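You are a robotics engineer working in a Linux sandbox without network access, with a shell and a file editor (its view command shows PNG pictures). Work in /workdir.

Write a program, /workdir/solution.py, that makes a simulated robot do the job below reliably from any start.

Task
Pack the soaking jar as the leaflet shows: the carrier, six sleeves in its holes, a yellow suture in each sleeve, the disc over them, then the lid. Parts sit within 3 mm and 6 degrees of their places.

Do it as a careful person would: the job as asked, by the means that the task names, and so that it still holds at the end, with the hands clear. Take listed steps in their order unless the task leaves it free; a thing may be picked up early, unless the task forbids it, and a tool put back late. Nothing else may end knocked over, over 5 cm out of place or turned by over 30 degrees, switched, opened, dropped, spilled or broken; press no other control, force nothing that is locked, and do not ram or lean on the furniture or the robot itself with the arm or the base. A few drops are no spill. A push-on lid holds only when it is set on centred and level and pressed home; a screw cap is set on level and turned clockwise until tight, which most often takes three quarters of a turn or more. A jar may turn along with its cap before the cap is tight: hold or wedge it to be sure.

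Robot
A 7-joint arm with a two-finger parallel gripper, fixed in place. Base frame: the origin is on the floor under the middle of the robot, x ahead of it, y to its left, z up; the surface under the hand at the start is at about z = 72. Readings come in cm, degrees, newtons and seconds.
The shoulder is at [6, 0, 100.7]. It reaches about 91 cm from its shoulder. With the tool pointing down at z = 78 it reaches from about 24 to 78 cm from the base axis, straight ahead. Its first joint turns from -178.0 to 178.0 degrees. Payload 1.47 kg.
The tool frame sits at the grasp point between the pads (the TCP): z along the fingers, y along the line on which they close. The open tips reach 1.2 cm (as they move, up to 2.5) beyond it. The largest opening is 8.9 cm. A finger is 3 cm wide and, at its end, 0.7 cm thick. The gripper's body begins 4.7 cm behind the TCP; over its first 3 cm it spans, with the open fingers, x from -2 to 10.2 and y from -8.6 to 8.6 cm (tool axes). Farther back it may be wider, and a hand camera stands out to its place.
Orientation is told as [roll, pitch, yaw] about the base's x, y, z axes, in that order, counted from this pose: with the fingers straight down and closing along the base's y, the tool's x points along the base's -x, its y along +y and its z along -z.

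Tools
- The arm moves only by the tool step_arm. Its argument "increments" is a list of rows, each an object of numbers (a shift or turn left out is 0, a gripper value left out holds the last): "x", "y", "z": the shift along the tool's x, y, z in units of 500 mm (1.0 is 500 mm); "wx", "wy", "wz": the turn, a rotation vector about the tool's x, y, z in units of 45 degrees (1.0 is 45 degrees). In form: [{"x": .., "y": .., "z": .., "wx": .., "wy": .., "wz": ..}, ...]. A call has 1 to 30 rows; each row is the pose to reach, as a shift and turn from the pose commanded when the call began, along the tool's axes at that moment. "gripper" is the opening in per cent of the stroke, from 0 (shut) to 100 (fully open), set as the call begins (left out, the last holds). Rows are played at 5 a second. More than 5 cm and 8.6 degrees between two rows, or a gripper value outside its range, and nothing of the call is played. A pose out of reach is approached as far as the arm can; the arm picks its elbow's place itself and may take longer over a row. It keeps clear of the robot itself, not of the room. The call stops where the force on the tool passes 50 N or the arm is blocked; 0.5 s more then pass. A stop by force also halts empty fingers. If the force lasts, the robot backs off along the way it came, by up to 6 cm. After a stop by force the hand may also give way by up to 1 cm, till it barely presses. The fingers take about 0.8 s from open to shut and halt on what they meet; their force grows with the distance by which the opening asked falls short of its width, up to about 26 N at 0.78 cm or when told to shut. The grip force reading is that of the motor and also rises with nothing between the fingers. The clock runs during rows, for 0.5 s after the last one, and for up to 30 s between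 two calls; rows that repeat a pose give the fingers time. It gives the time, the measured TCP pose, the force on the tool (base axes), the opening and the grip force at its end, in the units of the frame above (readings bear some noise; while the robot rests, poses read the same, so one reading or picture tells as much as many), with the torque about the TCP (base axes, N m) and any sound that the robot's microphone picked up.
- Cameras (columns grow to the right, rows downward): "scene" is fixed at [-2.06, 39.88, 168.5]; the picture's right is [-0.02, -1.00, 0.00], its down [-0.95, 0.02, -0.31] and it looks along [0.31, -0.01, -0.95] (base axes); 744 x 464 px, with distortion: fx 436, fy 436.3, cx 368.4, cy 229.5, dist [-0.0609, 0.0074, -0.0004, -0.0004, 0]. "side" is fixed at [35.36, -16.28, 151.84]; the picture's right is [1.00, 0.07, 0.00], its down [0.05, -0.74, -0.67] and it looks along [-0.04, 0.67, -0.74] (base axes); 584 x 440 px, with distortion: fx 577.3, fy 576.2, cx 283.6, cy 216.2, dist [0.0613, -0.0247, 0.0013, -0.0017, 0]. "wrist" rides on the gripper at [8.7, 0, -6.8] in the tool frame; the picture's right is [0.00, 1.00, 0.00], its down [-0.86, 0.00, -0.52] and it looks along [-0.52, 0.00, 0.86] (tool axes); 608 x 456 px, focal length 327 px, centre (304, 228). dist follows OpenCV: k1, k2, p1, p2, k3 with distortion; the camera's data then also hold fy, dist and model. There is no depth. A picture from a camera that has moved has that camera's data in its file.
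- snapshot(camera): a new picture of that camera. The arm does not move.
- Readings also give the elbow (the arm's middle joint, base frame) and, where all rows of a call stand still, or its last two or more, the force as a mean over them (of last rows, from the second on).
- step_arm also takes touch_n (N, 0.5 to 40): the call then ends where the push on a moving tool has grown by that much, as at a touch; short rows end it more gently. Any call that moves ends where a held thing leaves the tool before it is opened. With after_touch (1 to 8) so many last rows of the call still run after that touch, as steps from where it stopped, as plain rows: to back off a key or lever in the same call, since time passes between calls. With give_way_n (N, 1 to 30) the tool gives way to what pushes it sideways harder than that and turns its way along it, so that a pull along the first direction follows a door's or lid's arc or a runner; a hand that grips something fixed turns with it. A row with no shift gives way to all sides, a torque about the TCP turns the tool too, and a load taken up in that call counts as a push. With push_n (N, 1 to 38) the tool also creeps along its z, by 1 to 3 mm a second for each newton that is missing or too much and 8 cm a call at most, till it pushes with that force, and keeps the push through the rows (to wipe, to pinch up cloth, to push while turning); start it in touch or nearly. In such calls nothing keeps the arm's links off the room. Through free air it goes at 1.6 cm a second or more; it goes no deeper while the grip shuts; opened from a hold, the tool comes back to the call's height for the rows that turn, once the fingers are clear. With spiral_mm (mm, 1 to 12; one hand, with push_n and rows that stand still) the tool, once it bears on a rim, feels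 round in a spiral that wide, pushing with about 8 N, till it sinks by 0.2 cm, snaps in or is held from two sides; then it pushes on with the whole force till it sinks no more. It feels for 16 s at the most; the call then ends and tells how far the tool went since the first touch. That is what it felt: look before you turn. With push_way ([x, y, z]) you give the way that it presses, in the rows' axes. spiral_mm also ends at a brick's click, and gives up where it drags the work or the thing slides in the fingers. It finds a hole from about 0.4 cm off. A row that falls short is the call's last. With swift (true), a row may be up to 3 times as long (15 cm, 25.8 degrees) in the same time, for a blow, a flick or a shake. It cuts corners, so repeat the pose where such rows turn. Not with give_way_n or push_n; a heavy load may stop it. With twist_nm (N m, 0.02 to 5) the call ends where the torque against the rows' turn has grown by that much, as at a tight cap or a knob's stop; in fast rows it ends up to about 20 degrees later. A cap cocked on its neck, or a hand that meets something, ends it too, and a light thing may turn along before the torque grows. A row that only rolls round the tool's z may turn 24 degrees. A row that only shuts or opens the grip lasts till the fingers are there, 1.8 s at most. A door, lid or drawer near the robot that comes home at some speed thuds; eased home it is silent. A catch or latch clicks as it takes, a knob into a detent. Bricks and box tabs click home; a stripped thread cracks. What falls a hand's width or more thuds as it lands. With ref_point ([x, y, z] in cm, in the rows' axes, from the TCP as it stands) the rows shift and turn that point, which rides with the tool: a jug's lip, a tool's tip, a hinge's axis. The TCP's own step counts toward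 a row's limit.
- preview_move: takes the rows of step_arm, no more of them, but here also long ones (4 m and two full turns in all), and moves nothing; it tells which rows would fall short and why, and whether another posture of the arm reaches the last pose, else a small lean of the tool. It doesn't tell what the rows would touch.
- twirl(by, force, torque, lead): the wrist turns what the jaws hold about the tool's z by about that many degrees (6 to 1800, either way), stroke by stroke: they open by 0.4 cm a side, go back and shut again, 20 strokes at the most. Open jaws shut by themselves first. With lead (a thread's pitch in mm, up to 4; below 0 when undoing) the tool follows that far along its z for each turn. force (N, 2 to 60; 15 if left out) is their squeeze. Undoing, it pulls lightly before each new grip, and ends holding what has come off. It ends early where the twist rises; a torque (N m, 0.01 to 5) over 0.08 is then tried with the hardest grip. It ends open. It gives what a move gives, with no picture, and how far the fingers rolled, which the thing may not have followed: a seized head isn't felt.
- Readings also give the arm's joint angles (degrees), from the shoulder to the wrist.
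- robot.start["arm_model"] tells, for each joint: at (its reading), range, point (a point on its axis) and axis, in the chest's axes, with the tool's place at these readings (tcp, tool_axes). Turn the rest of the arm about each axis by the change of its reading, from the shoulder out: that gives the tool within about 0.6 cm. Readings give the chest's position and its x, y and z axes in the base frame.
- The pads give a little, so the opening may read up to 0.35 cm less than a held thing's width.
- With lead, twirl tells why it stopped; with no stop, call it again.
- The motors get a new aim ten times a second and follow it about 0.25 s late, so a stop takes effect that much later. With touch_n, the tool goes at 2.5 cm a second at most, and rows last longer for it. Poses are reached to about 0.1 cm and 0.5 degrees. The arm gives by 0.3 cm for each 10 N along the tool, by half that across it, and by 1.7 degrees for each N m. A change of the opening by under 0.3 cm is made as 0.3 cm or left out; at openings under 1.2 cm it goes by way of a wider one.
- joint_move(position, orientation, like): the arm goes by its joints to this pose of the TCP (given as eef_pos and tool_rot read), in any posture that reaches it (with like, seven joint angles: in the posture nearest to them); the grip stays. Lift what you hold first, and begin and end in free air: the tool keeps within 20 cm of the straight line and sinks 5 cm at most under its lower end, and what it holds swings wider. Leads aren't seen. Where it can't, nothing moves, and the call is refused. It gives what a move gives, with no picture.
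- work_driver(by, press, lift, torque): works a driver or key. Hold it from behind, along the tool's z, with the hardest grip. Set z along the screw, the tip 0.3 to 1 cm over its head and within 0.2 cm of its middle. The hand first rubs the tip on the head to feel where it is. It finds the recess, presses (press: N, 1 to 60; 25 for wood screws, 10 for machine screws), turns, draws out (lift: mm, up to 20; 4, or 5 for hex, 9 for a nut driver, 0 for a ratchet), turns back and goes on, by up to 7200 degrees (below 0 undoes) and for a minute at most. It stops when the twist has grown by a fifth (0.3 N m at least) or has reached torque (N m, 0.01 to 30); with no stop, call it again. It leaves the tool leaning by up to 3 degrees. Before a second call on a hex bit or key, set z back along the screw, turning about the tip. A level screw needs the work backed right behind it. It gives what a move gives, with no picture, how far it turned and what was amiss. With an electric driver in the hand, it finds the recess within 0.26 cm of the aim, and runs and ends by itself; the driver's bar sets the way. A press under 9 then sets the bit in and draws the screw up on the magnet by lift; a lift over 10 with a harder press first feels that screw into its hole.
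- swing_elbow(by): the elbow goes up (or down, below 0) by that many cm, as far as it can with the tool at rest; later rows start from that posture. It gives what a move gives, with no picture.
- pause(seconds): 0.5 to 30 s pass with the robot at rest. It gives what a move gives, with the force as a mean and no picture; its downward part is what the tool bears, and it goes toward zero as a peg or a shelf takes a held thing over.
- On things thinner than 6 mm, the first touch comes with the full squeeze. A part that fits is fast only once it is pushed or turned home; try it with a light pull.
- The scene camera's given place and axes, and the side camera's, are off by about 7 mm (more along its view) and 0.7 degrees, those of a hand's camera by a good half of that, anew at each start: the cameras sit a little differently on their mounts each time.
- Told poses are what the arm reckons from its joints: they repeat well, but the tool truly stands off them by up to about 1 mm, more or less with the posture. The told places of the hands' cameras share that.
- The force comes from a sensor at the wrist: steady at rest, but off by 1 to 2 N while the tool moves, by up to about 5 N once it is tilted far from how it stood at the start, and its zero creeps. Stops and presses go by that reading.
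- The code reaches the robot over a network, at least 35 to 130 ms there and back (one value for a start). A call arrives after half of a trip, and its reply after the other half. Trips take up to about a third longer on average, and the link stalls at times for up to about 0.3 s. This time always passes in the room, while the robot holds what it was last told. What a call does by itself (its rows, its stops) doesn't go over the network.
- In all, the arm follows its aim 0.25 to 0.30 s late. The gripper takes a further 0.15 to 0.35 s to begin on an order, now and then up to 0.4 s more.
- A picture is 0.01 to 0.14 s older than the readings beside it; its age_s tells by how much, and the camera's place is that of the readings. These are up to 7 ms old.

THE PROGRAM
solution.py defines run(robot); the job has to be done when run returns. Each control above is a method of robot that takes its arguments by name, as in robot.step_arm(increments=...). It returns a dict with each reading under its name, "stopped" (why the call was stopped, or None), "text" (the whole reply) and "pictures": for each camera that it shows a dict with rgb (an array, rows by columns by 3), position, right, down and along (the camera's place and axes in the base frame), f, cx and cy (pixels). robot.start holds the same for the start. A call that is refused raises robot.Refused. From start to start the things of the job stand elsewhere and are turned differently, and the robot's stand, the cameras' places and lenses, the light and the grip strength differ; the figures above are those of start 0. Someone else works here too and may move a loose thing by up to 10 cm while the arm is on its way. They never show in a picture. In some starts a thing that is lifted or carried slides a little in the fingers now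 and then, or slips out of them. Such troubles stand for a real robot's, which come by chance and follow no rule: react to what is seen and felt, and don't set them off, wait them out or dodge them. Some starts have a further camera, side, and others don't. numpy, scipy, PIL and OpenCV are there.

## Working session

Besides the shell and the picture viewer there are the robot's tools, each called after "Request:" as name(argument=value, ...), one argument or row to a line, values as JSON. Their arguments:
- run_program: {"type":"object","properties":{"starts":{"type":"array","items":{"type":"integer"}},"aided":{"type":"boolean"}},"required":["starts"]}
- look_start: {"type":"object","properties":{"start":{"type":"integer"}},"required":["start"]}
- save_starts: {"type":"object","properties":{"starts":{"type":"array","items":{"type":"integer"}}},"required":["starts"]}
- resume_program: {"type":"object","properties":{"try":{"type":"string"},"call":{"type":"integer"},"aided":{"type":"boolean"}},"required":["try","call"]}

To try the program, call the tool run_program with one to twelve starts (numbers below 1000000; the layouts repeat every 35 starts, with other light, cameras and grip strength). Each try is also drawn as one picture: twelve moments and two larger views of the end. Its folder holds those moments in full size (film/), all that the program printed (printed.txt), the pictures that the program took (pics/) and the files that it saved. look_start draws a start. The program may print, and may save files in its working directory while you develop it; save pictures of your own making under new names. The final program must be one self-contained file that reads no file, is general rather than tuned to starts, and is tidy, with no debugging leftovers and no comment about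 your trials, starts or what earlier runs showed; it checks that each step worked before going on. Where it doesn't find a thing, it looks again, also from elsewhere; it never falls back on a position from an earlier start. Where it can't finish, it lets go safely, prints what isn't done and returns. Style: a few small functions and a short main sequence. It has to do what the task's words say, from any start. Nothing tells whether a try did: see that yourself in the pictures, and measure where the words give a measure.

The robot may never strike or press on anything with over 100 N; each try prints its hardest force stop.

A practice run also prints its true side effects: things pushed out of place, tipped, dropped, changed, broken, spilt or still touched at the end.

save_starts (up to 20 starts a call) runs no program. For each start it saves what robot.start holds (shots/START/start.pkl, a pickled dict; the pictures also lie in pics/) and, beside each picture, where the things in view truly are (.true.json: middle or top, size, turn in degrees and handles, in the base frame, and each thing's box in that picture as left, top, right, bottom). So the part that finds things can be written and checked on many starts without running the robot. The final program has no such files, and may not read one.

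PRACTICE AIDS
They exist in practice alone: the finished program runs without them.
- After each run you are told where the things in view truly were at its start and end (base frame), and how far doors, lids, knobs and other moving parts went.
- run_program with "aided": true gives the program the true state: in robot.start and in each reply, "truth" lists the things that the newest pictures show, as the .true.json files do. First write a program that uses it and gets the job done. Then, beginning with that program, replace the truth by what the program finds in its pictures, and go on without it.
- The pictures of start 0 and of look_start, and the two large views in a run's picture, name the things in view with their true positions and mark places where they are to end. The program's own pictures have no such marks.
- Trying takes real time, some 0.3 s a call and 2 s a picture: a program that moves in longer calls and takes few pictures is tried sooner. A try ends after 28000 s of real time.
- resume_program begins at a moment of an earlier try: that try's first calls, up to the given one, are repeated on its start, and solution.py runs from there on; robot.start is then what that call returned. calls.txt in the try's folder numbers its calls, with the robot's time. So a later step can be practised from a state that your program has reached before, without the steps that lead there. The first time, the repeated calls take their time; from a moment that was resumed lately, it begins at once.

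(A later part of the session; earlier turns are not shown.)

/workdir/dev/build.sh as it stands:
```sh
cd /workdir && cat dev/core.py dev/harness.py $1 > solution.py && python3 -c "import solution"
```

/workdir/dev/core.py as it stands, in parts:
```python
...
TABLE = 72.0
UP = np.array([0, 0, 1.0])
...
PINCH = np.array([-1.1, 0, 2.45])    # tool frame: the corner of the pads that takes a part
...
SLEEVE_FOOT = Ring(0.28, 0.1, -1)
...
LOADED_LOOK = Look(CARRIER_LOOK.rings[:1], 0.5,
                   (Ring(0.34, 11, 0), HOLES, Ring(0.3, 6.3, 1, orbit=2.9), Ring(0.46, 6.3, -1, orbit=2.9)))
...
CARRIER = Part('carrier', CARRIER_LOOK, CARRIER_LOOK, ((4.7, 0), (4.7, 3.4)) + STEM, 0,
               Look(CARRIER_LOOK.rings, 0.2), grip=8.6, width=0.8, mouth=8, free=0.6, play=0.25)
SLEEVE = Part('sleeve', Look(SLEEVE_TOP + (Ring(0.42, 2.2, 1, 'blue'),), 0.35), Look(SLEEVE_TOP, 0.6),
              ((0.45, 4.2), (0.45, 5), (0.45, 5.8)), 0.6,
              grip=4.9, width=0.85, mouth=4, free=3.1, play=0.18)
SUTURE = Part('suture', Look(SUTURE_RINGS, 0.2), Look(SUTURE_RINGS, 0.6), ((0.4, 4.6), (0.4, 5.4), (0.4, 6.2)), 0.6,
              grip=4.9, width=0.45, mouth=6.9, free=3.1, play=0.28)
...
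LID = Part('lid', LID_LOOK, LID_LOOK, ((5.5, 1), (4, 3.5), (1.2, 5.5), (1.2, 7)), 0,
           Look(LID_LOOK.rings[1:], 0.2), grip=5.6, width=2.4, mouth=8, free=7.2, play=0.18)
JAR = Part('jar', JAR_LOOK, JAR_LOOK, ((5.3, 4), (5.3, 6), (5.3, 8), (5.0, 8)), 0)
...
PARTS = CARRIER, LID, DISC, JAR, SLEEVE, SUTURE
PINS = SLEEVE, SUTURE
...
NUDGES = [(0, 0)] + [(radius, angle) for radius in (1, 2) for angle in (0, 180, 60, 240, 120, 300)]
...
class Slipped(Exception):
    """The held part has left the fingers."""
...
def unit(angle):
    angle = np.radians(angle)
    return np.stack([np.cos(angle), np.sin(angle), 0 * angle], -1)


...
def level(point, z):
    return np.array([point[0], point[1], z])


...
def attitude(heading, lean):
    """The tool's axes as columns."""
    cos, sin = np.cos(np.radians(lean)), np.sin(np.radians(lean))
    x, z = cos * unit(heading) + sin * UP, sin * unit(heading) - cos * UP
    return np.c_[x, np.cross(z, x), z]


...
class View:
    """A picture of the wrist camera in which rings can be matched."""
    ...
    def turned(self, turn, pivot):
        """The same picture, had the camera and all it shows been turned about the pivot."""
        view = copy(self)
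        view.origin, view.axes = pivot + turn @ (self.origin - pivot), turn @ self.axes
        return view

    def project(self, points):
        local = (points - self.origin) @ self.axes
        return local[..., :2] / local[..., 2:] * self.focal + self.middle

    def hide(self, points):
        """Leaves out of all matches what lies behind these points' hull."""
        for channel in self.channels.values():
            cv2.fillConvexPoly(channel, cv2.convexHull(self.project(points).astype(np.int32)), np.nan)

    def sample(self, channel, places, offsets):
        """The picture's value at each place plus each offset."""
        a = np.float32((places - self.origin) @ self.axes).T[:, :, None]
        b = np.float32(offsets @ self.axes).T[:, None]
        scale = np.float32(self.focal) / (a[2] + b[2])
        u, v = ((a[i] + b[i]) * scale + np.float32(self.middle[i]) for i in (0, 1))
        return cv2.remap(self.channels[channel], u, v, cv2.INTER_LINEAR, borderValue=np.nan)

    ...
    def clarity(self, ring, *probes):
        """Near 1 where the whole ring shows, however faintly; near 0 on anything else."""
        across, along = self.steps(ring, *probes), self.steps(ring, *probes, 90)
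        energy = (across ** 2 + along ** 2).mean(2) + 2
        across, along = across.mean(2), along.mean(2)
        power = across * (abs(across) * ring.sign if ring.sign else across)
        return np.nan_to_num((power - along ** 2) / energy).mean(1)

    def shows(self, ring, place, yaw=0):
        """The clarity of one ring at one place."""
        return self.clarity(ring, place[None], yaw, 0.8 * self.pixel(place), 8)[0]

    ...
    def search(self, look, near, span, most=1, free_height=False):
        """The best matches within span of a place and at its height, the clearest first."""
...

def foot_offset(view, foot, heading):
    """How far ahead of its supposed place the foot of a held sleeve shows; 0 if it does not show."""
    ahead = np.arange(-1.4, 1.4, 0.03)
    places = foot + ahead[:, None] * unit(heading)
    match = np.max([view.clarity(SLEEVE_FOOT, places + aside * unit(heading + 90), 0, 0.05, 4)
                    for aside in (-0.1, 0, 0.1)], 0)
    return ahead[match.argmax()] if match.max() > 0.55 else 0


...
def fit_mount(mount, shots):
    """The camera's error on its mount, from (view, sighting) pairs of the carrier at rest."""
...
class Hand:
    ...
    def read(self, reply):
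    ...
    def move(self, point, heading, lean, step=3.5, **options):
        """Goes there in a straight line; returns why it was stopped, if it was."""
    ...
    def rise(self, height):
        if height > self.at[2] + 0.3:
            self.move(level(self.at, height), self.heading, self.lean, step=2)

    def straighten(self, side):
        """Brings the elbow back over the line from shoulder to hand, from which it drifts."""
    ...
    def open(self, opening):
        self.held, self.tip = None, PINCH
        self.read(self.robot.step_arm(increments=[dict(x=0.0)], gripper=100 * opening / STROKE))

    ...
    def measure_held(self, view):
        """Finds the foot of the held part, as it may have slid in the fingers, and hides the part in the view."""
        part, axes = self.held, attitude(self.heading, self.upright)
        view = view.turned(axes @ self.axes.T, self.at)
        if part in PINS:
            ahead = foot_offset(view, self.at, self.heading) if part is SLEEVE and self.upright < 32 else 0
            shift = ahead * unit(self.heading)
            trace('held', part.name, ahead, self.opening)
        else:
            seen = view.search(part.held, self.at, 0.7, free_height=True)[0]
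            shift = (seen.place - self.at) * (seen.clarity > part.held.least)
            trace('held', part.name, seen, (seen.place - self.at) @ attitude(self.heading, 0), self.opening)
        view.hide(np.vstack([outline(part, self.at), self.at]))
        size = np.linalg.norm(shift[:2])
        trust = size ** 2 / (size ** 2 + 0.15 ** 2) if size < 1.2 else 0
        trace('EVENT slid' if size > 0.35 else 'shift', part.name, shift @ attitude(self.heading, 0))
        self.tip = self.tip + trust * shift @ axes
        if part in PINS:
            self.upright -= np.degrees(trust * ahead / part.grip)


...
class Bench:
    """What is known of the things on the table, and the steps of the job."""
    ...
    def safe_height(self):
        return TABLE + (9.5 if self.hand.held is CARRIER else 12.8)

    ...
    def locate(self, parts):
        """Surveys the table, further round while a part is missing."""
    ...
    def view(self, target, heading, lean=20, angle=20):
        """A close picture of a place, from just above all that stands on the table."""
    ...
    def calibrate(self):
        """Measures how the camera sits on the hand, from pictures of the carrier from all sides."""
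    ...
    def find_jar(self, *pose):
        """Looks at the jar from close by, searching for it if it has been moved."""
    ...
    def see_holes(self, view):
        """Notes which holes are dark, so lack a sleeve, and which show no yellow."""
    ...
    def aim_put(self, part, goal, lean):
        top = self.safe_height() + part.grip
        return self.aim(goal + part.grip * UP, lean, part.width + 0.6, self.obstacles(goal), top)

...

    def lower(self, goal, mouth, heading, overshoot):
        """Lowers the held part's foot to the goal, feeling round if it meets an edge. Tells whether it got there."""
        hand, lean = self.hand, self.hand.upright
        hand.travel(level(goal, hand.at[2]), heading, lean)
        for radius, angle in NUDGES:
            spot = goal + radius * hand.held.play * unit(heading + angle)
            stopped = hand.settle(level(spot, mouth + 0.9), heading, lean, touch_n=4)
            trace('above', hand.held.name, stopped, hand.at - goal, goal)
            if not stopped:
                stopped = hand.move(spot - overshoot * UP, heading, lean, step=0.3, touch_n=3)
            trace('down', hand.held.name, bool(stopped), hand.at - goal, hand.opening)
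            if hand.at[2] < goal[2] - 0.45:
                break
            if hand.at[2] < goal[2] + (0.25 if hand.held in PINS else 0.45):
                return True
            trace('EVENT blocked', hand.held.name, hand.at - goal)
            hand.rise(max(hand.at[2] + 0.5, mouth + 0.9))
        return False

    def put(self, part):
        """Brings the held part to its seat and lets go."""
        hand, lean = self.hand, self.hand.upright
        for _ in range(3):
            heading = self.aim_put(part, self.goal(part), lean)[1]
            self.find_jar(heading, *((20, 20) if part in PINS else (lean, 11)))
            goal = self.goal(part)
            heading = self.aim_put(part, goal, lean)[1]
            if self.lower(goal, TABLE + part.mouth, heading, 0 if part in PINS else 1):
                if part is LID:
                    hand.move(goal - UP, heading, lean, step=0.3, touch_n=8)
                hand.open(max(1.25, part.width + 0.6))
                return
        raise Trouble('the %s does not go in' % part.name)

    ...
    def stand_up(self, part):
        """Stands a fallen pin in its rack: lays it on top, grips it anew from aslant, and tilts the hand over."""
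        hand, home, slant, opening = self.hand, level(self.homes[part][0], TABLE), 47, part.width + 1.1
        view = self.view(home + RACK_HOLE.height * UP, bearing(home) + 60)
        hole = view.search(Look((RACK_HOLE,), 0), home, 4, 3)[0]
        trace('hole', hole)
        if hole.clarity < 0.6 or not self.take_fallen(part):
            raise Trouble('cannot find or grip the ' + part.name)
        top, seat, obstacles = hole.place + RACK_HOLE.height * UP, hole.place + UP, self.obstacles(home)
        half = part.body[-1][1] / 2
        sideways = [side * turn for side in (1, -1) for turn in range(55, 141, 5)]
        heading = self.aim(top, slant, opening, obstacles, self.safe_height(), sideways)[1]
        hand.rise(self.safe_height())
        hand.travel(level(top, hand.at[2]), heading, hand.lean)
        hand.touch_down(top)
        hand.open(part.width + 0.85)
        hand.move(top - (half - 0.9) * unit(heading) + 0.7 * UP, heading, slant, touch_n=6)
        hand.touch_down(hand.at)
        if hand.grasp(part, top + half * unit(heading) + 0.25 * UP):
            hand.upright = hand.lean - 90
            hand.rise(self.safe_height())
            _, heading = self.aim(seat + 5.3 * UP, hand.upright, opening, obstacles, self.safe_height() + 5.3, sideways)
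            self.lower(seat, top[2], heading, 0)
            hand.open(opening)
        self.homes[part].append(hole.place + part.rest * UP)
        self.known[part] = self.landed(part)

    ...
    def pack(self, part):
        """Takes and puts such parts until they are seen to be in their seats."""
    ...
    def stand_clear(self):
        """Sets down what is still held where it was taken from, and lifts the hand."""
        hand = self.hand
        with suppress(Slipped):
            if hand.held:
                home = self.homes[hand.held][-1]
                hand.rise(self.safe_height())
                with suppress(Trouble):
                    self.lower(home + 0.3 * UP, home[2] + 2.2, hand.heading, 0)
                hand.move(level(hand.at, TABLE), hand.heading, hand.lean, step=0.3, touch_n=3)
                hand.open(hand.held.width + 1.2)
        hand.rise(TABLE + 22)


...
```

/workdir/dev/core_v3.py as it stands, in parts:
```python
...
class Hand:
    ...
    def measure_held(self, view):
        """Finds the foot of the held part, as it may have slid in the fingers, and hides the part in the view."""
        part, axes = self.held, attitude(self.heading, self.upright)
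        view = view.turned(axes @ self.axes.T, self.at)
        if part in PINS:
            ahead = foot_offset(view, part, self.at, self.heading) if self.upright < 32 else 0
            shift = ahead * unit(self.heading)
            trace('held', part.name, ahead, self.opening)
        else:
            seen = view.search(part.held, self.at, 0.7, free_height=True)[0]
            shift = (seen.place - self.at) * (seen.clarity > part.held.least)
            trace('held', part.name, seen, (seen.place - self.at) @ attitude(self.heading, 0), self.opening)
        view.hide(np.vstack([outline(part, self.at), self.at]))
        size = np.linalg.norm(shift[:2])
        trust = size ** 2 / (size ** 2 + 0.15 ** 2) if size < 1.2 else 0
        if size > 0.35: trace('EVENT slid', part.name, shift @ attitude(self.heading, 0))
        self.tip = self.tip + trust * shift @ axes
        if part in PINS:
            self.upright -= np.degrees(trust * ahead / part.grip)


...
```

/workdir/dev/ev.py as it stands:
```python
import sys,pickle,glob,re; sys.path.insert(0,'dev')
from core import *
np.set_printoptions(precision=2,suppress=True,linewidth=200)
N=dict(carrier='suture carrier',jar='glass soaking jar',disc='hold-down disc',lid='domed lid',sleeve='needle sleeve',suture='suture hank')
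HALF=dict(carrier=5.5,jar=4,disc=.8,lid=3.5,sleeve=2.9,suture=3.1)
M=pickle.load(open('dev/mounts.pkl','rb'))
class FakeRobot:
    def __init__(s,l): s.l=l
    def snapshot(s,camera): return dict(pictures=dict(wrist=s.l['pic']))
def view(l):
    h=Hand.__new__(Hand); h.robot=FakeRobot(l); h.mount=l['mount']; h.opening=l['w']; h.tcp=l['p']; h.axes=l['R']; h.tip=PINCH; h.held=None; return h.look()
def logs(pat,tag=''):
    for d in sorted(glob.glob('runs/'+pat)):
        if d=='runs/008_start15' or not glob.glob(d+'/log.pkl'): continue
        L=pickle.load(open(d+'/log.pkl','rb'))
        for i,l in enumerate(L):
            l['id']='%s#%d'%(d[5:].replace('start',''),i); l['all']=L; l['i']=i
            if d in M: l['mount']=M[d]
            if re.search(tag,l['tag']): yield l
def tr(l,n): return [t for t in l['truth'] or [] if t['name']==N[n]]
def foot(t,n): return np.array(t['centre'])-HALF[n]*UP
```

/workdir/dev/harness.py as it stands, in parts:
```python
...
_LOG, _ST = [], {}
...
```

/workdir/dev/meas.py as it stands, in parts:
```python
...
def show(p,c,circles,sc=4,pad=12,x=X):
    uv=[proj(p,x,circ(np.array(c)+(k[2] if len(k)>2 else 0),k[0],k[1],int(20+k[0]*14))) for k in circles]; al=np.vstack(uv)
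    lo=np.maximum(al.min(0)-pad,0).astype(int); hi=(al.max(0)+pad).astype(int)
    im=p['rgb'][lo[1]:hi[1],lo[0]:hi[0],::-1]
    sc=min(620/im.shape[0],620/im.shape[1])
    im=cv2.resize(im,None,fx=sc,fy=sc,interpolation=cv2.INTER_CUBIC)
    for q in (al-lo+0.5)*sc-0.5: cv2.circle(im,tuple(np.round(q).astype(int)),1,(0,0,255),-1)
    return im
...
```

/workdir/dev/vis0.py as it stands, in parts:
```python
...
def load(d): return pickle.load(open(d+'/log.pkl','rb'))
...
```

View /workdir/dev/m.png

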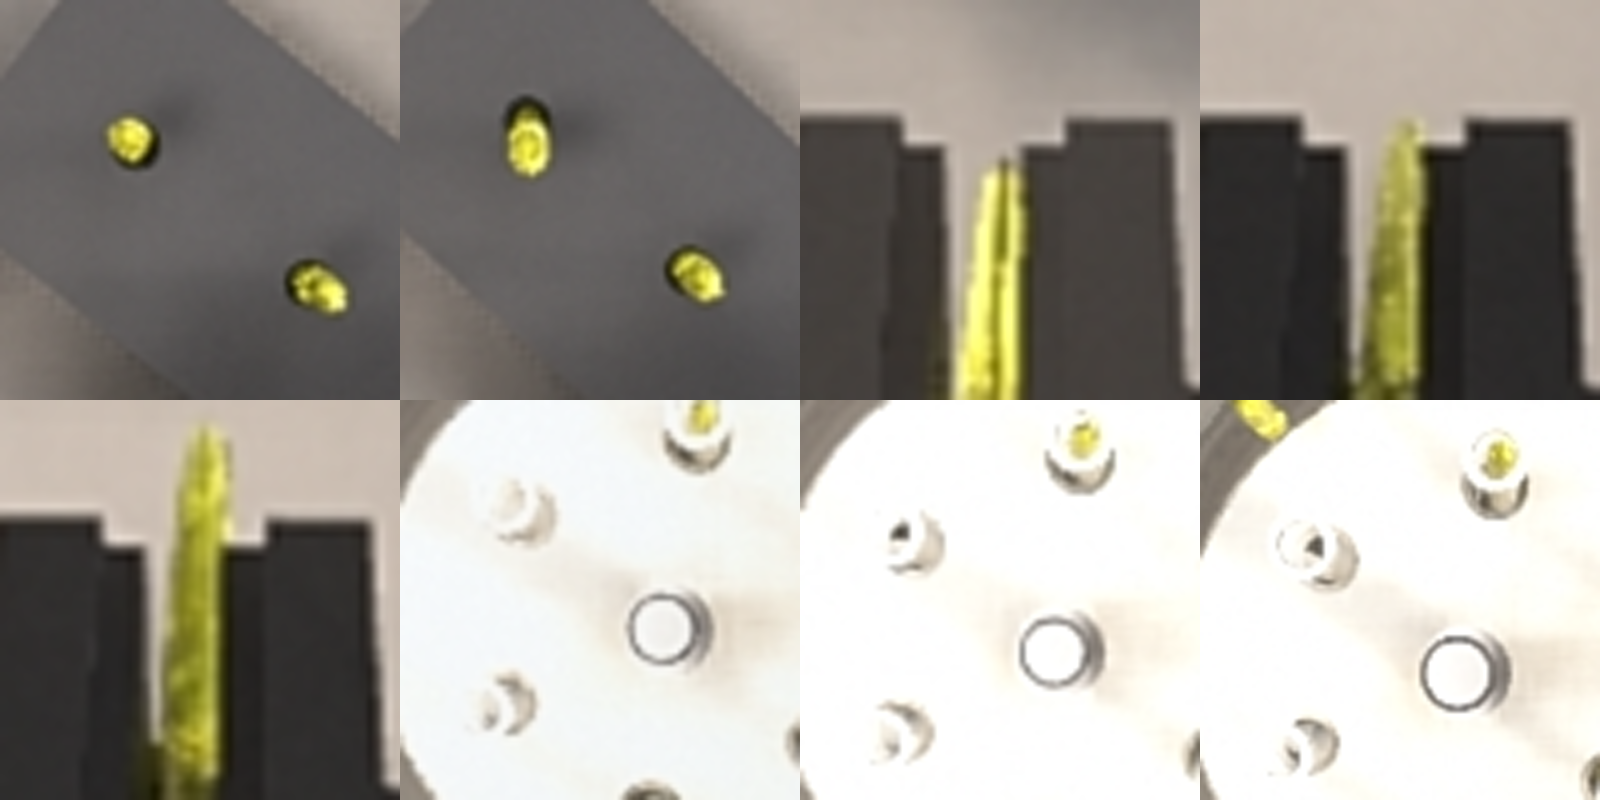

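```bash
cd /workdir; cat > dev/t37.py <<'E'
exec(open('dev/ev.py').read())
import json
d='runs/031_start62/pics/'
def pic(i):
    p=json.load(open(d+'%03d_wrist.json'%i)); p['rgb']=cv2.imread(d+'%03d_wrist.png'%i)[...,::-1].copy(); return p
shots=[]; place=np.array([30.5,46,72])
for i in (13,16,18,21,23,26):
    v=View(pic(i),np.zeros(6)); s=max((v.search(CARRIER.near,level(place,TABLE+h),12,2,free_height=True)[0] for h in (0,-1.2,1.2)),key=lambda s:s.clarity); shots.append((v,s))
mount,miss=fit_mount(np.zeros(6),shots); print(mount,miss)
for i in (187,200,219,232,242,255,264,275,283,293,302,315,326,379,413,424,431):
    v=View(pic(i),mount); s=v.search(LOADED_LOOK,np.array([43.,57.4,72.6]),1.5,3)[0]
    b=Bench.__new__(Bench); b.known={1:[s]}; b.vessel=1; b.see_holes(v)
    print(i,'%.2f'%s.clarity,s.place,'%.1f'%s.yaw,np.array([v.shows(r,s.place,s.yaw) for r in LOADED_LOOK.hints]),np.array(b.vacant[SUTURE]).round(),v.origin)
E
python3 dev/t37.py
```

```text
[ 0.28  0.24 -0.59  0.41  0.21 -0.34] 0.11203830657780145
187 0.99 [43.35 57.51 72.6 ] 6.0 [0.75 0.6  0.42 0.15] [  6.  66. 126. 186. 246. 306.] [43.66 57.55 97.46]
200 0.99 [43.36 57.57 72.6 ] 5.6 [0.74 0.44 0.51 0.07] [  6.  66. 126. 186. 246. 306.] [ 43.61  57.26 102.27]
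219 0.99 [43.31 57.48 72.6 ] 6.4 [0.73 0.32 0.48 0.25] [  6.  66. 126. 186. 246. 306.] [43.65 57.35 97.4 ]
232 0.99 [43.37 57.51 72.6 ] 5.9 [0.72 0.26 0.6  0.21] [  6.  66. 126. 186. 246. 306.] [ 43.52  57.1  102.32]
242 0.99 [43.35 57.47 72.6 ] 6.5 [0.73 0.21 0.49 0.3 ] [  6. 126. 186. 246. 306.] [43.65 57.09 97.34]
255 0.99 [43.37 57.52 72.6 ] 5.8 [0.7  0.25 0.52 0.2 ] [  6. 126. 186. 246. 306.] [ 43.29  57.06 102.44]
264 0.99 [43.31 57.51 72.6 ] 5.5 [0.75 0.18 0.53 0.2 ] [125. 185. 245. 305.] [43.43 57.15 97.4 ]
275 0.99 [43.32 57.51 72.6 ] 6.1 [0.67 0.37 0.61 0.1 ] [126. 186. 246. 306.] [ 43.68  57.37 102.39]
283 0.99 [43.35 57.47 72.6 ] 6.1 [0.7  0.26 0.56 0.24] [186. 246. 306.] [43.69 57.45 97.39]
293 0.99 [43.39 57.52 72.6 ] 6.0 [0.73 0.26 0.64 0.11] [186. 246. 306.] [ 43.17  57.14 102.31]
302 0.99 [43.34 57.52 72.6 ] 5.9 [0.73 0.14 0.6  0.21] [186. 246.] [43.12 57.32 97.43]
315 0.99 [43.35 57.47 72.6 ] 6.0 [0.7  0.15 0.61 0.28] [186. 246.] [43.74 57.41 97.4 ]
326 0.99 [43.3  57.52 72.6 ] 5.8 [0.68 0.14 0.69 0.16] [186. 246.] [ 43.73  57.59 102.13]
379 0.99 [43.28 57.3  72.6 ] 9.5 [0.64 0.2  0.66 0.17] [189. 249.] [ 43.67  57.44 102.27]
413 0.99 [43.34 57.2  72.6 ] 9.9 [0.76 0.19 0.58 0.19] [190. 250.] [43.66 57.36 97.46]
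424 0.99 [43.33 57.23 72.6 ] 9.9 [0.63 0.17 0.72 0.16] [190. 250.] [ 43.77  57.27 102.33]
431 0.99 [43.33 57.21 72.6 ] 10.2 [0.7  0.16 0.65 0.24] [250.] [43.7  57.24 97.45]
```

```bash
cd /workdir; cat > dev/t38.py <<'E'
exec(open('dev/ev.py').read())
rows=[];ids=[]
for pat in ('028*','023*','022*','021*','020*'):
  for l in logs(pat,'held suture'):
    v=View(l['pic'],l['mount']); at=l['p']+l['R']@l['tip']; h=l['h']
    d=(l['tip']-PINCH); up=np.degrees(np.arctan2(-d[0],d[2]))
    axes=attitude(h,up); T=axes@l['R'].T; v=v.turned(T,at)
    ahead=np.arange(-1.4,1.4,0.03); places=at+ahead[:,None]*unit(h)
    Y=np.nan_to_num(v.sample('yellow',places,np.outer(np.arange(-.3,.31,.05),unit(h+90)))); y=Y.max(1)
    t=[t for t in tr(l,'suture') if np.linalg.norm(np.array(t['centre'])-at)<5]
    tru=tilt=np.nan
    if t:
        ax=None; c=T@(np.array(t[0]['centre'])-at); tru=c@unit(h); tilt=t[0]['tilt']-(l['t']-up)*0 if abs(l['t']-up)<2 else np.nan
    ev=[n for n in l['notes'] if n[0]=='EVENT blocked']
    first=lambda m: ahead[np.argmin(m)] if m[0] and not m.all() else np.nan
    k=np.argmin(y>6); lat=np.arange(-.3,.31,.05)@Y[max(0,k-10):k].sum(0)/max(1,Y[max(0,k-10):k].sum())
    rows.append((up,y.max(),first(y>6),first(y>12),lat,tru,tilt,len(ev))); ids.append(l['id'])
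r=np.array(rows); print(len(r),np.isnan(r[:,2]).sum(),np.isnan(r[:,3]).sum())
for lo,hi in ((10,19),(19,23),(23,29),(29,35),(35,50)):
    s=r[(r[:,0]>=lo)&(r[:,0]<hi)]
    if len(s): print(lo,hi,len(s),'ymax',np.percentile(s[:,1],[0,10,50]),'e6',np.nanpercentile(s[:,2],[0,10,50,90,100]),'e12',np.nanpercentile(s[:,3],[0,10,50,90,100]))
for lo,hi in ((-2,-.45),(-.45,-.3),(-.3,-.2),(-.2,-.1),(-.1,0),(0,.1),(.1,2)):
    s=r[(r[:,2]>=lo)&(r[:,2]<hi)]; print(lo,hi,len(s),'blocked',(s[:,7]>0).sum(),'true centre',np.nanpercentile(s[:,5],[10,50,90]),'tilt',np.nanpercentile(s[:,6],[10,50,90]),'|lat|',np.nanpercentile(abs(s[:,4]),[10,50,90]))
for i in np.flatnonzero((r[:,7]>0)|(abs(r[:,2]+.13)>.3)|np.isnan(r[:,2])): print(ids[i],r[i])
E
python3 dev/t38.py 2>&1 | grep -v Warn
```

```text
  return _nanquantile_unchecked(
209 31 34
10 19 40 ymax [ 7.69 31.9  56.23] e6 [-1.34 -0.29 -0.17 -0.05  0.07] e12 [-0.68 -0.33 -0.2  -0.07  0.01]
19 23 122 ymax [23.12 36.46 56.63] e6 [-1.04 -0.29 -0.14  0.1   0.28] e12 [-1.13 -0.35 -0.17  0.07  0.25]
23 29 11 ymax [28.18 33.1  55.31] e6 [-0.77 -0.23 -0.14 -0.02  0.01] e12 [-0.8  -0.26 -0.17 -0.05 -0.02]
29 35 5 ymax [41.68 44.49 48.95] e6 [-0.35 -0.21  0.13  0.34  0.46] e12 [-0.38 -0.24  0.12  0.36  0.46]
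35 50 31 ymax [ 3.7  5.2 18. ] e6 [nan nan nan nan nan] e12 [nan nan nan nan nan]
-2 -0.45 9 blocked 5 true centre [-0.37 -0.18 -0.01] tilt [0.6 3.  7. ] |lat| [0.07 0.12 0.16]
-0.45 -0.3 9 blocked 3 true centre [-0.19 -0.07  0.02] tilt [1.  3.  3.4] |lat| [0.01 0.06 0.11]
-0.3 -0.2 27 blocked 1 true centre [-0.16 -0.08  0.02] tilt [0.8 3.  3. ] |lat| [0.03 0.07 0.14]
-0.2 -0.1 69 blocked 4 true centre [-0.13 -0.04  0.04] tilt [1. 2. 3.] |lat| [0.01 0.08 0.14]
-0.1 0 33 blocked 0 true centre [-0.09 -0.02  0.07] tilt [0. 2. 3.] |lat| [0.02 0.06 0.13]
0 0.1 14 blocked 1 true centre [-0.08 -0.01  0.14] tilt [0.1 1.  3.8] |lat| [0.04 0.08 0.1 ]
0.1 2 17 blocked 6 true centre [0.04 0.12 0.17] tilt [1. 1. 2.] |lat| [0.02 0.06 0.1 ]
028_44#42 [41.67  4.35   nan   nan  0.    0.1    nan  0.  ]
028_44#48 [38.68  9.97   nan   nan  0.    0.     nan  0.  ]
028_44#51 [41.37 14.67   nan   nan  0.    0.03   nan  0.  ]
028_45#51 [42.01 15.19   nan   nan  0.   -0.05   nan  0.  ]
028_46#36 [21.34 45.19  0.19  0.16  0.04  0.09  0.    0.  ]
028_46#39 [21.39 56.6   0.28  0.25  0.09  0.12  2.    2.  ]
028_46#42 [21.36 44.64  0.16  0.07 -0.02  0.06  2.    2.  ]
028_46#51 [41.65 18.     nan   nan  0.   -0.13   nan  0.  ]
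028_47#48 [22.27 43.58  0.22  0.19 -0.08  0.13   nan  0.  ]
028_48#51 [41.38 42.     nan   nan  0.   -0.05   nan  0.  ]
028_51#52 [42.17 33.91   nan   nan  0.   -0.05   nan  0.  ]
028_52#42 [41.61 34.28   nan   nan  0.    0.2    nan  0.  ]
028_52#45 [41.2  17.78   nan   nan  0.   -0.02   nan  0.  ]
028_52#48 [41.83  9.76   nan   nan  0.   -0.07   nan  0.  ]
028_52#51 [41.56 32.12   nan   nan  0.    0.02   nan  0.  ]
028_55#47 [42.12 55.81   nan   nan  0.   -0.03   nan  0.  ]
028_55#50 [41.63 27.72   nan   nan  0.    0.04   nan  0.  ]
028_55#53 [41.54 44.9    nan   nan  0.    0.02   nan  0.  ]
028_55#56 [42.25 20.96   nan   nan  0.   -0.02   nan  0.  ]
023_14#49 [42.29  6.18   nan   nan  0.   -0.01   nan  0.  ]
023_26#45 [22.05 29.93  0.16  0.13 -0.02  0.06   nan  2.  ]
023_26#48 [21.08 50.85 -0.38 -0.38  0.08 -0.08  4.    1.  ]
023_36#48 [41.93 28.12   nan   nan  0.   -0.07   nan  0.  ]
023_36#51 [42.45 21.01   nan   nan  0.   -0.11   nan  0.  ]
023_37#48 [18.55 36.94  0.07  0.01  0.07 -0.08  5.    2.  ]
023_38#52 [39.56 59.01   nan   nan  0.    0.02   nan  0.  ]
023_39#51 [42.69 34.56   nan   nan  0.   -0.1    nan  0.  ]
023_40#39 [20.67 37.7   0.16  0.13  0.01  0.17  2.    2.  ]
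023_42#53 [39.63 13.9    nan   nan  0.   -0.05   nan  0.  ]
023_42#56 [42.    8.38   nan   nan  0.    0.08   nan  0.  ]
023_43#56 [38.59 26.96   nan   nan  0.   -0.14   nan  0.  ]
023_43#63 [41.66 26.18   nan   nan  0.   -0.17   nan  0.  ]
022_14#51 [41.86  7.51   nan   nan  0.    0.     nan  0.  ]
022_14#55 [33.6  72.79  0.46  0.46  0.02  0.18   nan  1.  ]
022_18#48 [21.17 49.76 -0.38 -0.41  0.07 -0.05  3.    1.  ]
022_23#42 [20.92 23.12 -0.71 -1.13 -0.16 -0.11  1.    0.  ]
022_23#48 [17.88  7.69 -1.34   nan -0.13 -0.03   nan  0.  ]
022_26#42 [20.75 67.22 -0.17 -0.2   0.03 -0.15  2.   13.  ]
022_26#43 [20.75 56.5  -0.65 -0.68  0.07 -0.31  5.   13.  ]
022_26#44 [20.75 55.29 -1.04 -1.07  0.06 -0.51 10.   21.  ]
022_27#48 [18.66 44.46 -0.29 -0.29 -0.04 -0.18  0.    1.  ]
022_28#39 [21.42 64.76  0.13  0.04 -0.06  0.21  1.    2.  ]
022_28#42 [20.54 59.63 -0.5  -0.56 -0.1   0.07  1.    0.  ]
022_28#45 [21.01 34.   -0.62 -0.71 -0.18 -0.09  3.    0.  ]
022_28#48 [20.87 32.99 -0.47 -0.53 -0.14 -0.18  3.    1.  ]
022_28#52 [18.71 35.79 -0.59 -0.68 -0.12 -0.22  0.    1.  ]
022_29#36 [23.53 55.31 -0.14 -0.14 -0.12 -0.09   nan 13.  ]
022_29#37 [23.53 42.22 -0.77 -0.8  -0.08 -0.33   nan 11.  ]
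022_29#49 [42.13  5.2    nan   nan  0.   -0.1    nan  0.  ]
022_29#52 [42.24 17.22   nan   nan  0.   -0.04   nan  0.  ]
022_32#42 [21.15 45.24 -0.14 -0.17  0.02 -0.04  3.   12.  ]
022_32#45 [42.13  3.7    nan   nan  0.   -0.08   nan  0.  ]
022_32#48 [42.1  18.87   nan   nan  0.    0.06   nan  0.  ]
022_33#45 [20.91 56.53 -0.14 -0.17  0.14 -0.05  4.    1.  ]
022_33#49 [20.53 42.11 -0.35 -0.35  0.01 -0.07  3.    1.  ]
022_34#48 [41.71  5.31   nan   nan  0.   -0.1    nan  0.  ]
022_34#51 [41.47  3.75   nan   nan  0.    0.01   nan  0.  ]
```

```bash
cd /workdir; cat >> dev/t38.py <<'E'
E
python3 - <<'E'
s=open('/workdir/dev/t38.py').read()
s=s.replace("rows.append((up,y.max(),first(y>6),first(y>12),lat,tru,tilt,len(ev)))","rows.append((up,y.max(),first(y>6),first(y>12),lat,tru,tilt,len(ev),y[max(0,k-4)],y[max(0,k-7)],y[max(0,k-10)]))")
s=s[:s.index("for lo,hi in ((10,19)")]+"""
ok=r[:,0]<35
print('all',np.percentile(r[ok][:,8:],[2,5,10,25,50],axis=0).T)
for i in np.flatnonzero(ok&(abs(r[:,2]+.13)>.22)): print(ids[i],r[i])
import collections
for p in ('sleeve','suture','carrier','disc','lid'):
    print(p,sorted(collections.Counter(sum(n[0]=='EVENT blocked' for n in l['notes']) for pat in ('028*','023*') for l in logs(pat,'held '+p)).items()))
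"""
open('/workdir/dev/t39.py','w').write(s)
E
python3 dev/t39.py 2>&1 | grep -v Warn
```

```text
209 31 34
all [[10.84 12.84 15.83 23.59 31.47]
 [12.72 15.88 21.52 30.44 41.73]
 [14.33 18.87 23.99 33.38 45.48]]
028_46#36 [21.34 45.19  0.19  0.16  0.04  0.09  0.    0.   26.14 34.2  36.84]
028_46#39 [21.39 56.6   0.28  0.25  0.09  0.12  2.    2.   30.11 41.12 45.27]
028_46#42 [21.36 44.64  0.16  0.07 -0.02  0.06  2.    2.   13.25 15.87 19.  ]
028_47#45 [21.35 68.61  0.1   0.07  0.1   0.15  1.    0.   41.44 56.64 60.91]
028_47#48 [22.27 43.58  0.22  0.19 -0.08  0.13   nan  0.   25.41 33.85 37.14]
028_50#45 [21.01 52.14  0.16  0.13  0.02  0.09  1.    0.   24.42 30.43 34.21]
028_53#39 [20.81 58.28  0.16  0.13 -0.05  0.11  1.    0.   22.56 31.84 37.81]
028_54#43 [20.83 63.78  0.13  0.1  -0.06  0.12  1.    0.   29.04 43.75 53.09]
028_54#49 [20.62 68.73  0.1   0.07 -0.03  0.15  1.    0.   24.76 37.06 45.94]
023_14#52 [33.41 60.68  0.13  0.1  -0.08 -0.09   nan  0.   41.51 57.53 60.25]
023_26#45 [22.05 29.93  0.16  0.13 -0.02  0.06   nan  2.   22.72 29.16 29.4 ]
023_26#48 [21.08 50.85 -0.38 -0.38  0.08 -0.08  4.    1.   33.45 42.7  48.28]
023_40#39 [20.67 37.7   0.16  0.13  0.01  0.17  2.    2.   17.24 23.34 26.19]
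023_40#45 [21.23 29.13  0.1   0.04 -0.09  0.16  1.    0.   14.86 19.65 22.53]
023_42#41 [20.72 29.37 -0.38 -0.71  0.05  0.01  3.    0.   12.25 13.52 11.78]
022_14#55 [33.6  72.79  0.46  0.46  0.02  0.18   nan  1.   46.21 59.23 62.38]
022_18#42 [21.14 49.85  0.1   0.07  0.12  0.16  1.    0.   20.82 28.86 34.77]
022_18#48 [21.17 49.76 -0.38 -0.41  0.07 -0.05  3.    1.   29.81 42.47 45.51]
022_23#42 [20.92 23.12 -0.71 -1.13 -0.16 -0.11  1.    0.    8.73 11.03 11.99]
022_23#48 [17.88  7.69 -1.34   nan -0.13 -0.03   nan  0.    7.69  7.69  7.69]
022_26#43 [20.75 56.5  -0.65 -0.68  0.07 -0.31  5.   13.   37.83 53.56 56.5 ]
022_26#44 [20.75 55.29 -1.04 -1.07  0.06 -0.51 10.   21.   36.01 50.02 54.76]
022_28#39 [21.42 64.76  0.13  0.04 -0.06  0.21  1.    2.   13.36 15.87 19.56]
022_28#42 [20.54 59.63 -0.5  -0.56 -0.1   0.07  1.    0.   15.3  23.47 28.95]
022_28#45 [21.01 34.   -0.62 -0.71 -0.18 -0.09  3.    0.   12.53 16.62 21.26]
022_28#48 [20.87 32.99 -0.47 -0.53 -0.14 -0.18  3.    1.   14.65 18.43 19.33]
022_28#52 [18.71 35.79 -0.59 -0.68 -0.12 -0.22  0.    1.   12.84 14.87 15.76]
022_29#37 [23.53 42.22 -0.77 -0.8  -0.08 -0.33   nan 11.   36.03 40.53 40.54]
022_32#51 [33.22 48.71  0.16  0.13  0.09  0.02   nan  0.   29.76 41.69 45.45]
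sleeve [(0, 125), (1, 2), (2, 15), (3, 1)]
suture [(0, 131), (1, 1), (2, 5)]
carrier [(0, 24)]
disc [(0, 21), (2, 1)]
lid [(0, 22)]
```

```bash
cd /workdir; python3 - <<'E'
s=open('dev/core.py').read()
def rep(a,b):
    global s
    assert s.count(a)==1,a
    s=s.replace(a,b)
rep('''def foot_offset(view, foot, heading):
    """How far ahead of its supposed place the foot of a held sleeve shows; 0 if it does not show."""
    ahead = np.arange(-1.4, 1.4, 0.03)
    places = foot + ahead[:, None] * unit(heading)
    match = np.max([view.clarity(SLEEVE_FOOT, places + aside * unit(heading + 90), 0, 0.05, 4)
                    for aside in (-0.1, 0, 0.1)], 0)
''','''def foot_offset(view, part, foot, heading):
    """How far ahead of its supposed place the foot of a held pin shows; 0 if a finger hides it."""
    ahead = np.arange(-1.4, 1.4, 0.03)
    places, across = foot + np.outer(ahead, unit(heading)), unit(heading + 90)
    if part is SUTURE:
        yellow = view.sample('yellow', places, np.outer(np.linspace(-0.3, 0.3, 13), across)).max(1)
        end = np.argmin(yellow > 6)
        return ahead[end] + 0.13 if end > 4 and (yellow[end - 4] > 20 or ahead[end] > 0) else 0
    match = np.max([view.clarity(SLEEVE_FOOT, places + aside * across, 0, 0.05, 4) for aside in (-0.1, 0, 0.1)], 0)
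''')
rep("""            ahead = foot_offset(view, self.at, self.heading) if part is SLEEVE and self.upright < 32 else 0
""","""            ahead = foot_offset(view, part, self.at, self.heading) if self.upright < 32 else 0
""")
rep('''        """Leaves out of all matches what lies behind these points' hull."""
        for channel in self.channels.values():
            cv2.fillConvexPoly(channel, cv2.convexHull(self.project(points).astype(np.int32)), np.nan)
''','''        """Leaves out of the matches in grey what lies behind these points' hull."""
        cv2.fillConvexPoly(self.channels['grey'], cv2.convexHull(self.project(points).astype(np.int32)), np.nan)
''')
rep("""    def lower(self, goal, mouth, heading, overshoot):""","""    def lower(self, goal, mouth, heading, overshoot=0, nudges=NUDGES):""")
rep("""        for radius, angle in NUDGES:""","""        for radius, angle in nudges:""")
rep("""self.lower(seat, top[2], heading, 0)""","""self.lower(seat, top[2], heading)""")
rep("""home[2] + 2.2, hand.heading, 0)""","""home[2] + 2.2, hand.heading)""")
rep('''        """Brings the held part to its seat and lets go."""
        hand, lean = self.hand, self.hand.upright
        for _ in range(3):
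            heading = self.aim_put(part, self.goal(part), lean)[1]
            self.find_jar(heading, *((20, 20) if part in PINS else (lean, 11)))
            goal = self.goal(part)
            heading = self.aim_put(part, goal, lean)[1]
            if self.lower(goal, TABLE + part.mouth, heading, 0 if part in PINS else 1):
                if part is LID:
                    hand.move(goal - UP, heading, lean, step=0.3, touch_n=8)
''','''        """Brings the held part to its seat and lets go. Where it does not go in, looks at both again."""
        hand = self.hand
        for count in (3, 7, 13, 13):
            heading = self.aim_put(part, self.goal(part), hand.upright)[1]
            self.find_jar(heading, *((20, 20) if part in PINS else (hand.upright, 11)))
            goal = self.goal(part)
            heading = self.aim_put(part, goal, hand.upright)[1]
            if self.lower(goal, TABLE + part.mouth, heading, 0 if part in PINS else 1, NUDGES[:count]):
                if part is LID:
                    hand.move(goal - UP, heading, hand.upright, step=0.3, touch_n=8)
''')
open('dev/core.py','w').write(s)
E
cat > dev/x_tilt.py <<'E'

def _run(robot):
    # sutures are dropped back into the rack, or gripped at a wrong lean, before they are put in
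    b=Bench(robot); h=b.hand; rng=np.random.default_rng(abs(int(robot.start['eef_pos'][0]*100)))
    h.straighten(1); b.calibrate(); b.locate(PARTS); b.jar=b.known[JAR][0].place
    b.pack(CARRIER); b.pack(SLEEVE)
    put=b.put; n=[0]
    def drop(part):
        n[0]+=1
        if n[0]%2==0:
            i=len(_LOG); put(part)
            print('put',[(round(float(x[2]),2),sum(y[0]=='EVENT blocked' for y in l['notes'])) for l in _LOG[i:] for x in l['notes'] if x[0]=='held'], 'lean %.0f'%h.lean); return
        h.move(h.at+UP*.8,h.heading,h.lean); d=rng.choice([-1,1])*rng.uniform(.3,.5)
        h.move(h.at+d*unit(h.heading),h.heading,h.lean); h.open(1.6); h.rise(b.safe_height())
        raise Slipped('x')
    b.put=drop
    b.pack(SUTURE); print('PACKED')
E
sh dev/build.sh dev/x_tilt.py
```

```text
(no output)
```

Request:
run_program(
  starts=[62,26,28],
  aided=true,
)

```text
start 62: the program ran to its end; ended at 683 s after 373 calls; force stops 0; side effects: none; picture: runs/032_start62/film.png
truly, at the start (base frame, cm): suture carrier middle [30.5, 46.0, 77.5], turned -114.0 degrees; needle sleeve middle [10.7, 73.8, 75.5], turned -30.0 degrees; needle sleeve middle [13.3, 72.3, 75.5], turned -30.0 degrees; needle sleeve middle [15.9, 70.8, 75.5], turned -30.0 degrees; needle sleeve middle [18.5, 69.2, 75.5], turned -30.0 degrees; needle sleeve middle [21.1, 67.7, 75.5], turned -30.0 degrees; needle sleeve middle [23.7, 66.2, 75.5], turned -30.0 degrees; suture hank middle [38.8, 38.4, 75.7], turned -28.0 degrees; suture hank middle [41.4, 37.0, 75.7], turned -28.0 degrees; suture hank middle [44.1, 35.6, 75.7], turned -28.0 degrees; suture hank middle [46.7, 34.2, 75.7], turned -28.0 degrees; suture hank middle [49.4, 32.8, 75.7], turned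 -28.0 degrees; suture hank middle [52.0, 31.4, 75.7], turned -28.0 degrees; hold-down disc middle [36.0, 74.9, 72.8], turned 170.0 degrees; glass soaking jar middle [42.9, 57.5, 76.0], turned -74.0 degrees; domed lid middle [63.0, 50.2, 75.5], turned 64.0 degrees
truly, at the end (base frame, cm): suture carrier middle [43.1, 57.7, 78.1], turned -173.0 degrees; needle sleeve middle [46.0, 58.0, 76.0], turned -107.0 degrees; needle sleeve middle [44.2, 60.3, 76.0], turned -16.0 degrees; needle sleeve middle [41.4, 60.0, 76.0], turned -19.0 degrees; needle sleeve middle [41.9, 55.0, 76.0], turned -61.0 degrees; needle sleeve middle [40.2, 57.4, 76.0], turned 65.0 degrees; needle sleeve middle [44.8, 55.4, 76.0], turned -152.0 degrees; suture hank middle [41.4, 60.1, 76.4], turned -24.0 degrees; suture hank middle [40.2, 57.3, 76.4], turned 3.0 degrees; suture hank middle [42.0, 55.0, 76.5], turned -39.0 degrees; suture hank middle [44.2, 60.4, 76.4], turned -106.0 degrees; suture hank middle [44.7, 55.4, 76.4], turned -139.0 degrees; suture hank middle [46.0, 58.0, 76.4], turned -87.0 degrees; hold-down disc middle [36.0, 74.9, 72.8], turned 170.0 degrees; glass soaking jar middle [42.9, 57.5, 76.0], turned -74.0 degrees; domed lid middle [63.0, 50.2, 75.5], turned 64.0 degrees
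The x slipped out of the fingers.
 390.0 #47 c205 EVENT slid suture [0.35 0.   0.  ]
put [(0.35, 0)] lean 17
The x slipped out of the fingers.
put [(0.08, 0)] lean 21
The x slipped out of the fingers.
put [(-0.01, 0)] lean 21
The x slipped out of the fingers.
put [(-0.04, 0)] lean 18
The x slipped out of the fingers.
put [(-0.25, 0)] lean 20
The x slipped out of the fingers.
put [(0.0, 0)] lean 33
PACKED
real 733 s, 74 pictures

start 26: the program ran to its end; ended at 734 s after 364 calls; force stops 0; side effects: none; picture: runs/032_start26/film.png
truly, at the start (base frame, cm): suture carrier middle [29.6, 41.2, 77.5], turned 32.0 degrees; needle sleeve middle [9.7, 56.9, 75.5], turned -42.0 degrees; needle sleeve middle [12.0, 54.9, 75.5], turned -42.0 degrees; needle sleeve middle [14.2, 52.9, 75.5], turned -42.0 degrees; needle sleeve middle [16.4, 50.9, 75.5], turned -42.0 degrees; needle sleeve middle [18.7, 48.9, 75.5], turned -42.0 degrees; needle sleeve middle [20.9, 46.9, 75.5], turned -42.0 degrees; suture hank middle [40.8, 35.9, 75.7], turned -70.0 degrees; suture hank middle [41.8, 33.1, 75.7], turned -70.0 degrees; suture hank middle [42.8, 30.3, 75.7], turned -70.0 degrees; suture hank middle [43.8, 27.5, 75.7], turned -70.0 degrees; suture hank middle [44.9, 24.6, 75.7], turned -70.0 degrees; suture hank middle [45.9, 21.8, 75.7], turned -70.0 degrees; hold-down disc middle [22.4, 61.1, 72.8], turned 37.0 degrees; glass soaking jar middle [43.3, 50.6, 76.0], turned 27.0 degrees; domed lid middle [60.2, 36.6, 75.5], turned 16.0 degrees
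truly, at the end (base frame, cm): suture carrier middle [43.3, 50.7, 78.1], turned 115.0 degrees; needle sleeve middle [41.6, 48.3, 76.0], turned -90.0 degrees; needle sleeve middle [40.3, 51.0, 76.0], turned 93.0 degrees; needle sleeve middle [46.1, 50.5, 76.0], turned -59.0 degrees; needle sleeve middle [44.5, 48.1, 76.0], turned 153.0 degrees; needle sleeve middle [42.0, 53.3, 76.0], turned 34.0 degrees; needle sleeve middle [44.9, 53.1, 76.0], turned 3.0 degrees; suture hank middle [42.0, 53.4, 76.5], turned -66.0 degrees; suture hank middle [46.2, 50.5, 76.5], turned -164.0 degrees; suture hank middle [44.5, 48.1, 76.4], turned 106.0 degrees; suture hank middle [41.6, 48.3, 76.4], turned 96.0 degrees; suture hank middle [40.3, 50.9, 76.5], turned -26.0 degrees; suture hank middle [44.9, 53.1, 76.4], turned 45.0 degrees; hold-down disc middle [22.4, 61.1, 72.8], turned 37.0 degrees; glass soaking jar middle [43.3, 50.7, 76.0], turned 27.0 degrees; domed lid middle [60.2, 36.6, 75.5], turned 16.0 degrees
The x slipped out of the fingers.
put [(-0.13, 0)] lean 22
The x slipped out of the fingers.
 443.3 #42 c217 EVENT not there suture <0.41 [42.64 30.15 72.6 ] -0.4>
put [(-0.13, 0)] lean 21
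The x slipped out of the fingers.
 510.2 #48 c251 EVENT not there suture <0.59 [44.47 27.48 72.6 ] 0.2>
put [(-0.16, 0)] lean 22
The x slipped out of the fingers.
put [(-0.25, 0)] lean 24
The x slipped out of the fingers.
put [(-0.25, 0)] lean 24
The x slipped out of the fingers.
put [(0.02, 0)] lean 15
PACKED
real 780 s, 67 pictures

start 28: the program ran to its end; ended at 958 s after 491 calls; force stops 0; side effects: sj hank is still touched; picture: runs/032_start28/film.png
truly, at the start (base frame, cm): suture carrier middle [32.0, 36.1, 77.5], turned -66.0 degrees; needle sleeve middle [11.7, 54.5, 75.5], turned -49.0 degrees; needle sleeve middle [13.6, 52.3, 75.5], turned -49.0 degrees; needle sleeve middle [15.6, 50.0, 75.5], turned -49.0 degrees; needle sleeve middle [17.6, 47.8, 75.5], turned -49.0 degrees; needle sleeve middle [19.6, 45.5, 75.5], turned -49.0 degrees; needle sleeve middle [21.6, 43.3, 75.5], turned -49.0 degrees; suture hank middle [40.2, 24.4, 75.7], turned -27.0 degrees; suture hank middle [42.9, 23.0, 75.7], turned -27.0 degrees; suture hank middle [45.6, 21.7, 75.7], turned -27.0 degrees; suture hank middle [48.3, 20.3, 75.7], turned -27.0 degrees; suture hank middle [51.0, 19.0, 75.7], turned -27.0 degrees; suture hank middle [53.6, 17.6, 75.7], turned -27.0 degrees; hold-down disc middle [37.4, 58.2, 72.8], turned 163.0 degrees; glass soaking jar middle [48.5, 48.0, 76.0], turned 172.0 degrees; domed lid middle [61.5, 31.2, 75.5], turned -155.0 degrees
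truly, at the end (base frame, cm): suture carrier middle [48.7, 47.6, 78.1], turned 178.0 degrees; needle sleeve middle [47.1, 45.1, 76.0], turned 111.0 degrees; needle sleeve middle [45.8, 47.7, 76.0], turned 111.0 degrees; needle sleeve middle [51.6, 47.5, 76.0], turned -52.0 degrees; needle sleeve middle [50.2, 50.0, 76.0], turned -24.0 degrees; needle sleeve middle [47.3, 50.1, 76.0], turned -107.0 degrees; needle sleeve middle [50.0, 45.1, 76.0], turned 111.0 degrees; suture hank middle [40.2, 25.4, 75.7], turned -26.0 degrees; suture hank middle [51.6, 47.5, 76.4], turned 56.0 degrees; suture hank middle [50.2, 50.0, 76.5], turned -62.0 degrees; suture hank middle [49.4, 45.1, 83.0], turned 161.0 degrees; suture hank middle [47.3, 50.1, 76.5], turned -9.0 degrees; hold-down disc middle [37.4, 58.2, 72.8], turned 163.0 degrees; glass soaking jar middle [48.6, 47.8, 76.0], turned 173.0 degrees; domed lid middle [61.5, 31.2, 75.5], turned -155.0 degrees; hank block middle [46.8, 21.9, 73.4], turned -26.0 degrees
The x slipped out of the fingers.
put [(0.0, 1)] lean 21
The x slipped out of the fingers.
put [(0.0, 0)] lean 21
The x slipped out of the fingers.
put [(0.0, 0)] lean 21
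 554.0 #50 c285 EVENT not there suture <0.48 [40.67 25.13 72.6 ] 0.2>
The x slipped out of the fingers.
put [(0.23, 0)] lean 19
The x slipped out of the fingers.
Traceback (most recent call last):
  File "solution.py", line 893, in run
    try: _run(_Robot(robot))
         ~~~~^^^^^^^^^^^^^^^
  File "solution.py", line 914, in _run
    b.pack(SUTURE); print('PACKED')
    ~~~~~~^^^^^^^^
  File "solution.py", line 817, in pack
    self.put(part)
    ~~~~~~~~^^^^^^
  File "solution.py", line 908, in drop
    i=len(_LOG); put(part)
                 ~~~^^^^^^
  File "solution.py", line 677, in put
    raise Trouble('the %s does not go in' % part.name)
<run_path>.Trouble: the suture does not go in

real 1076 s, 63 pictures
```

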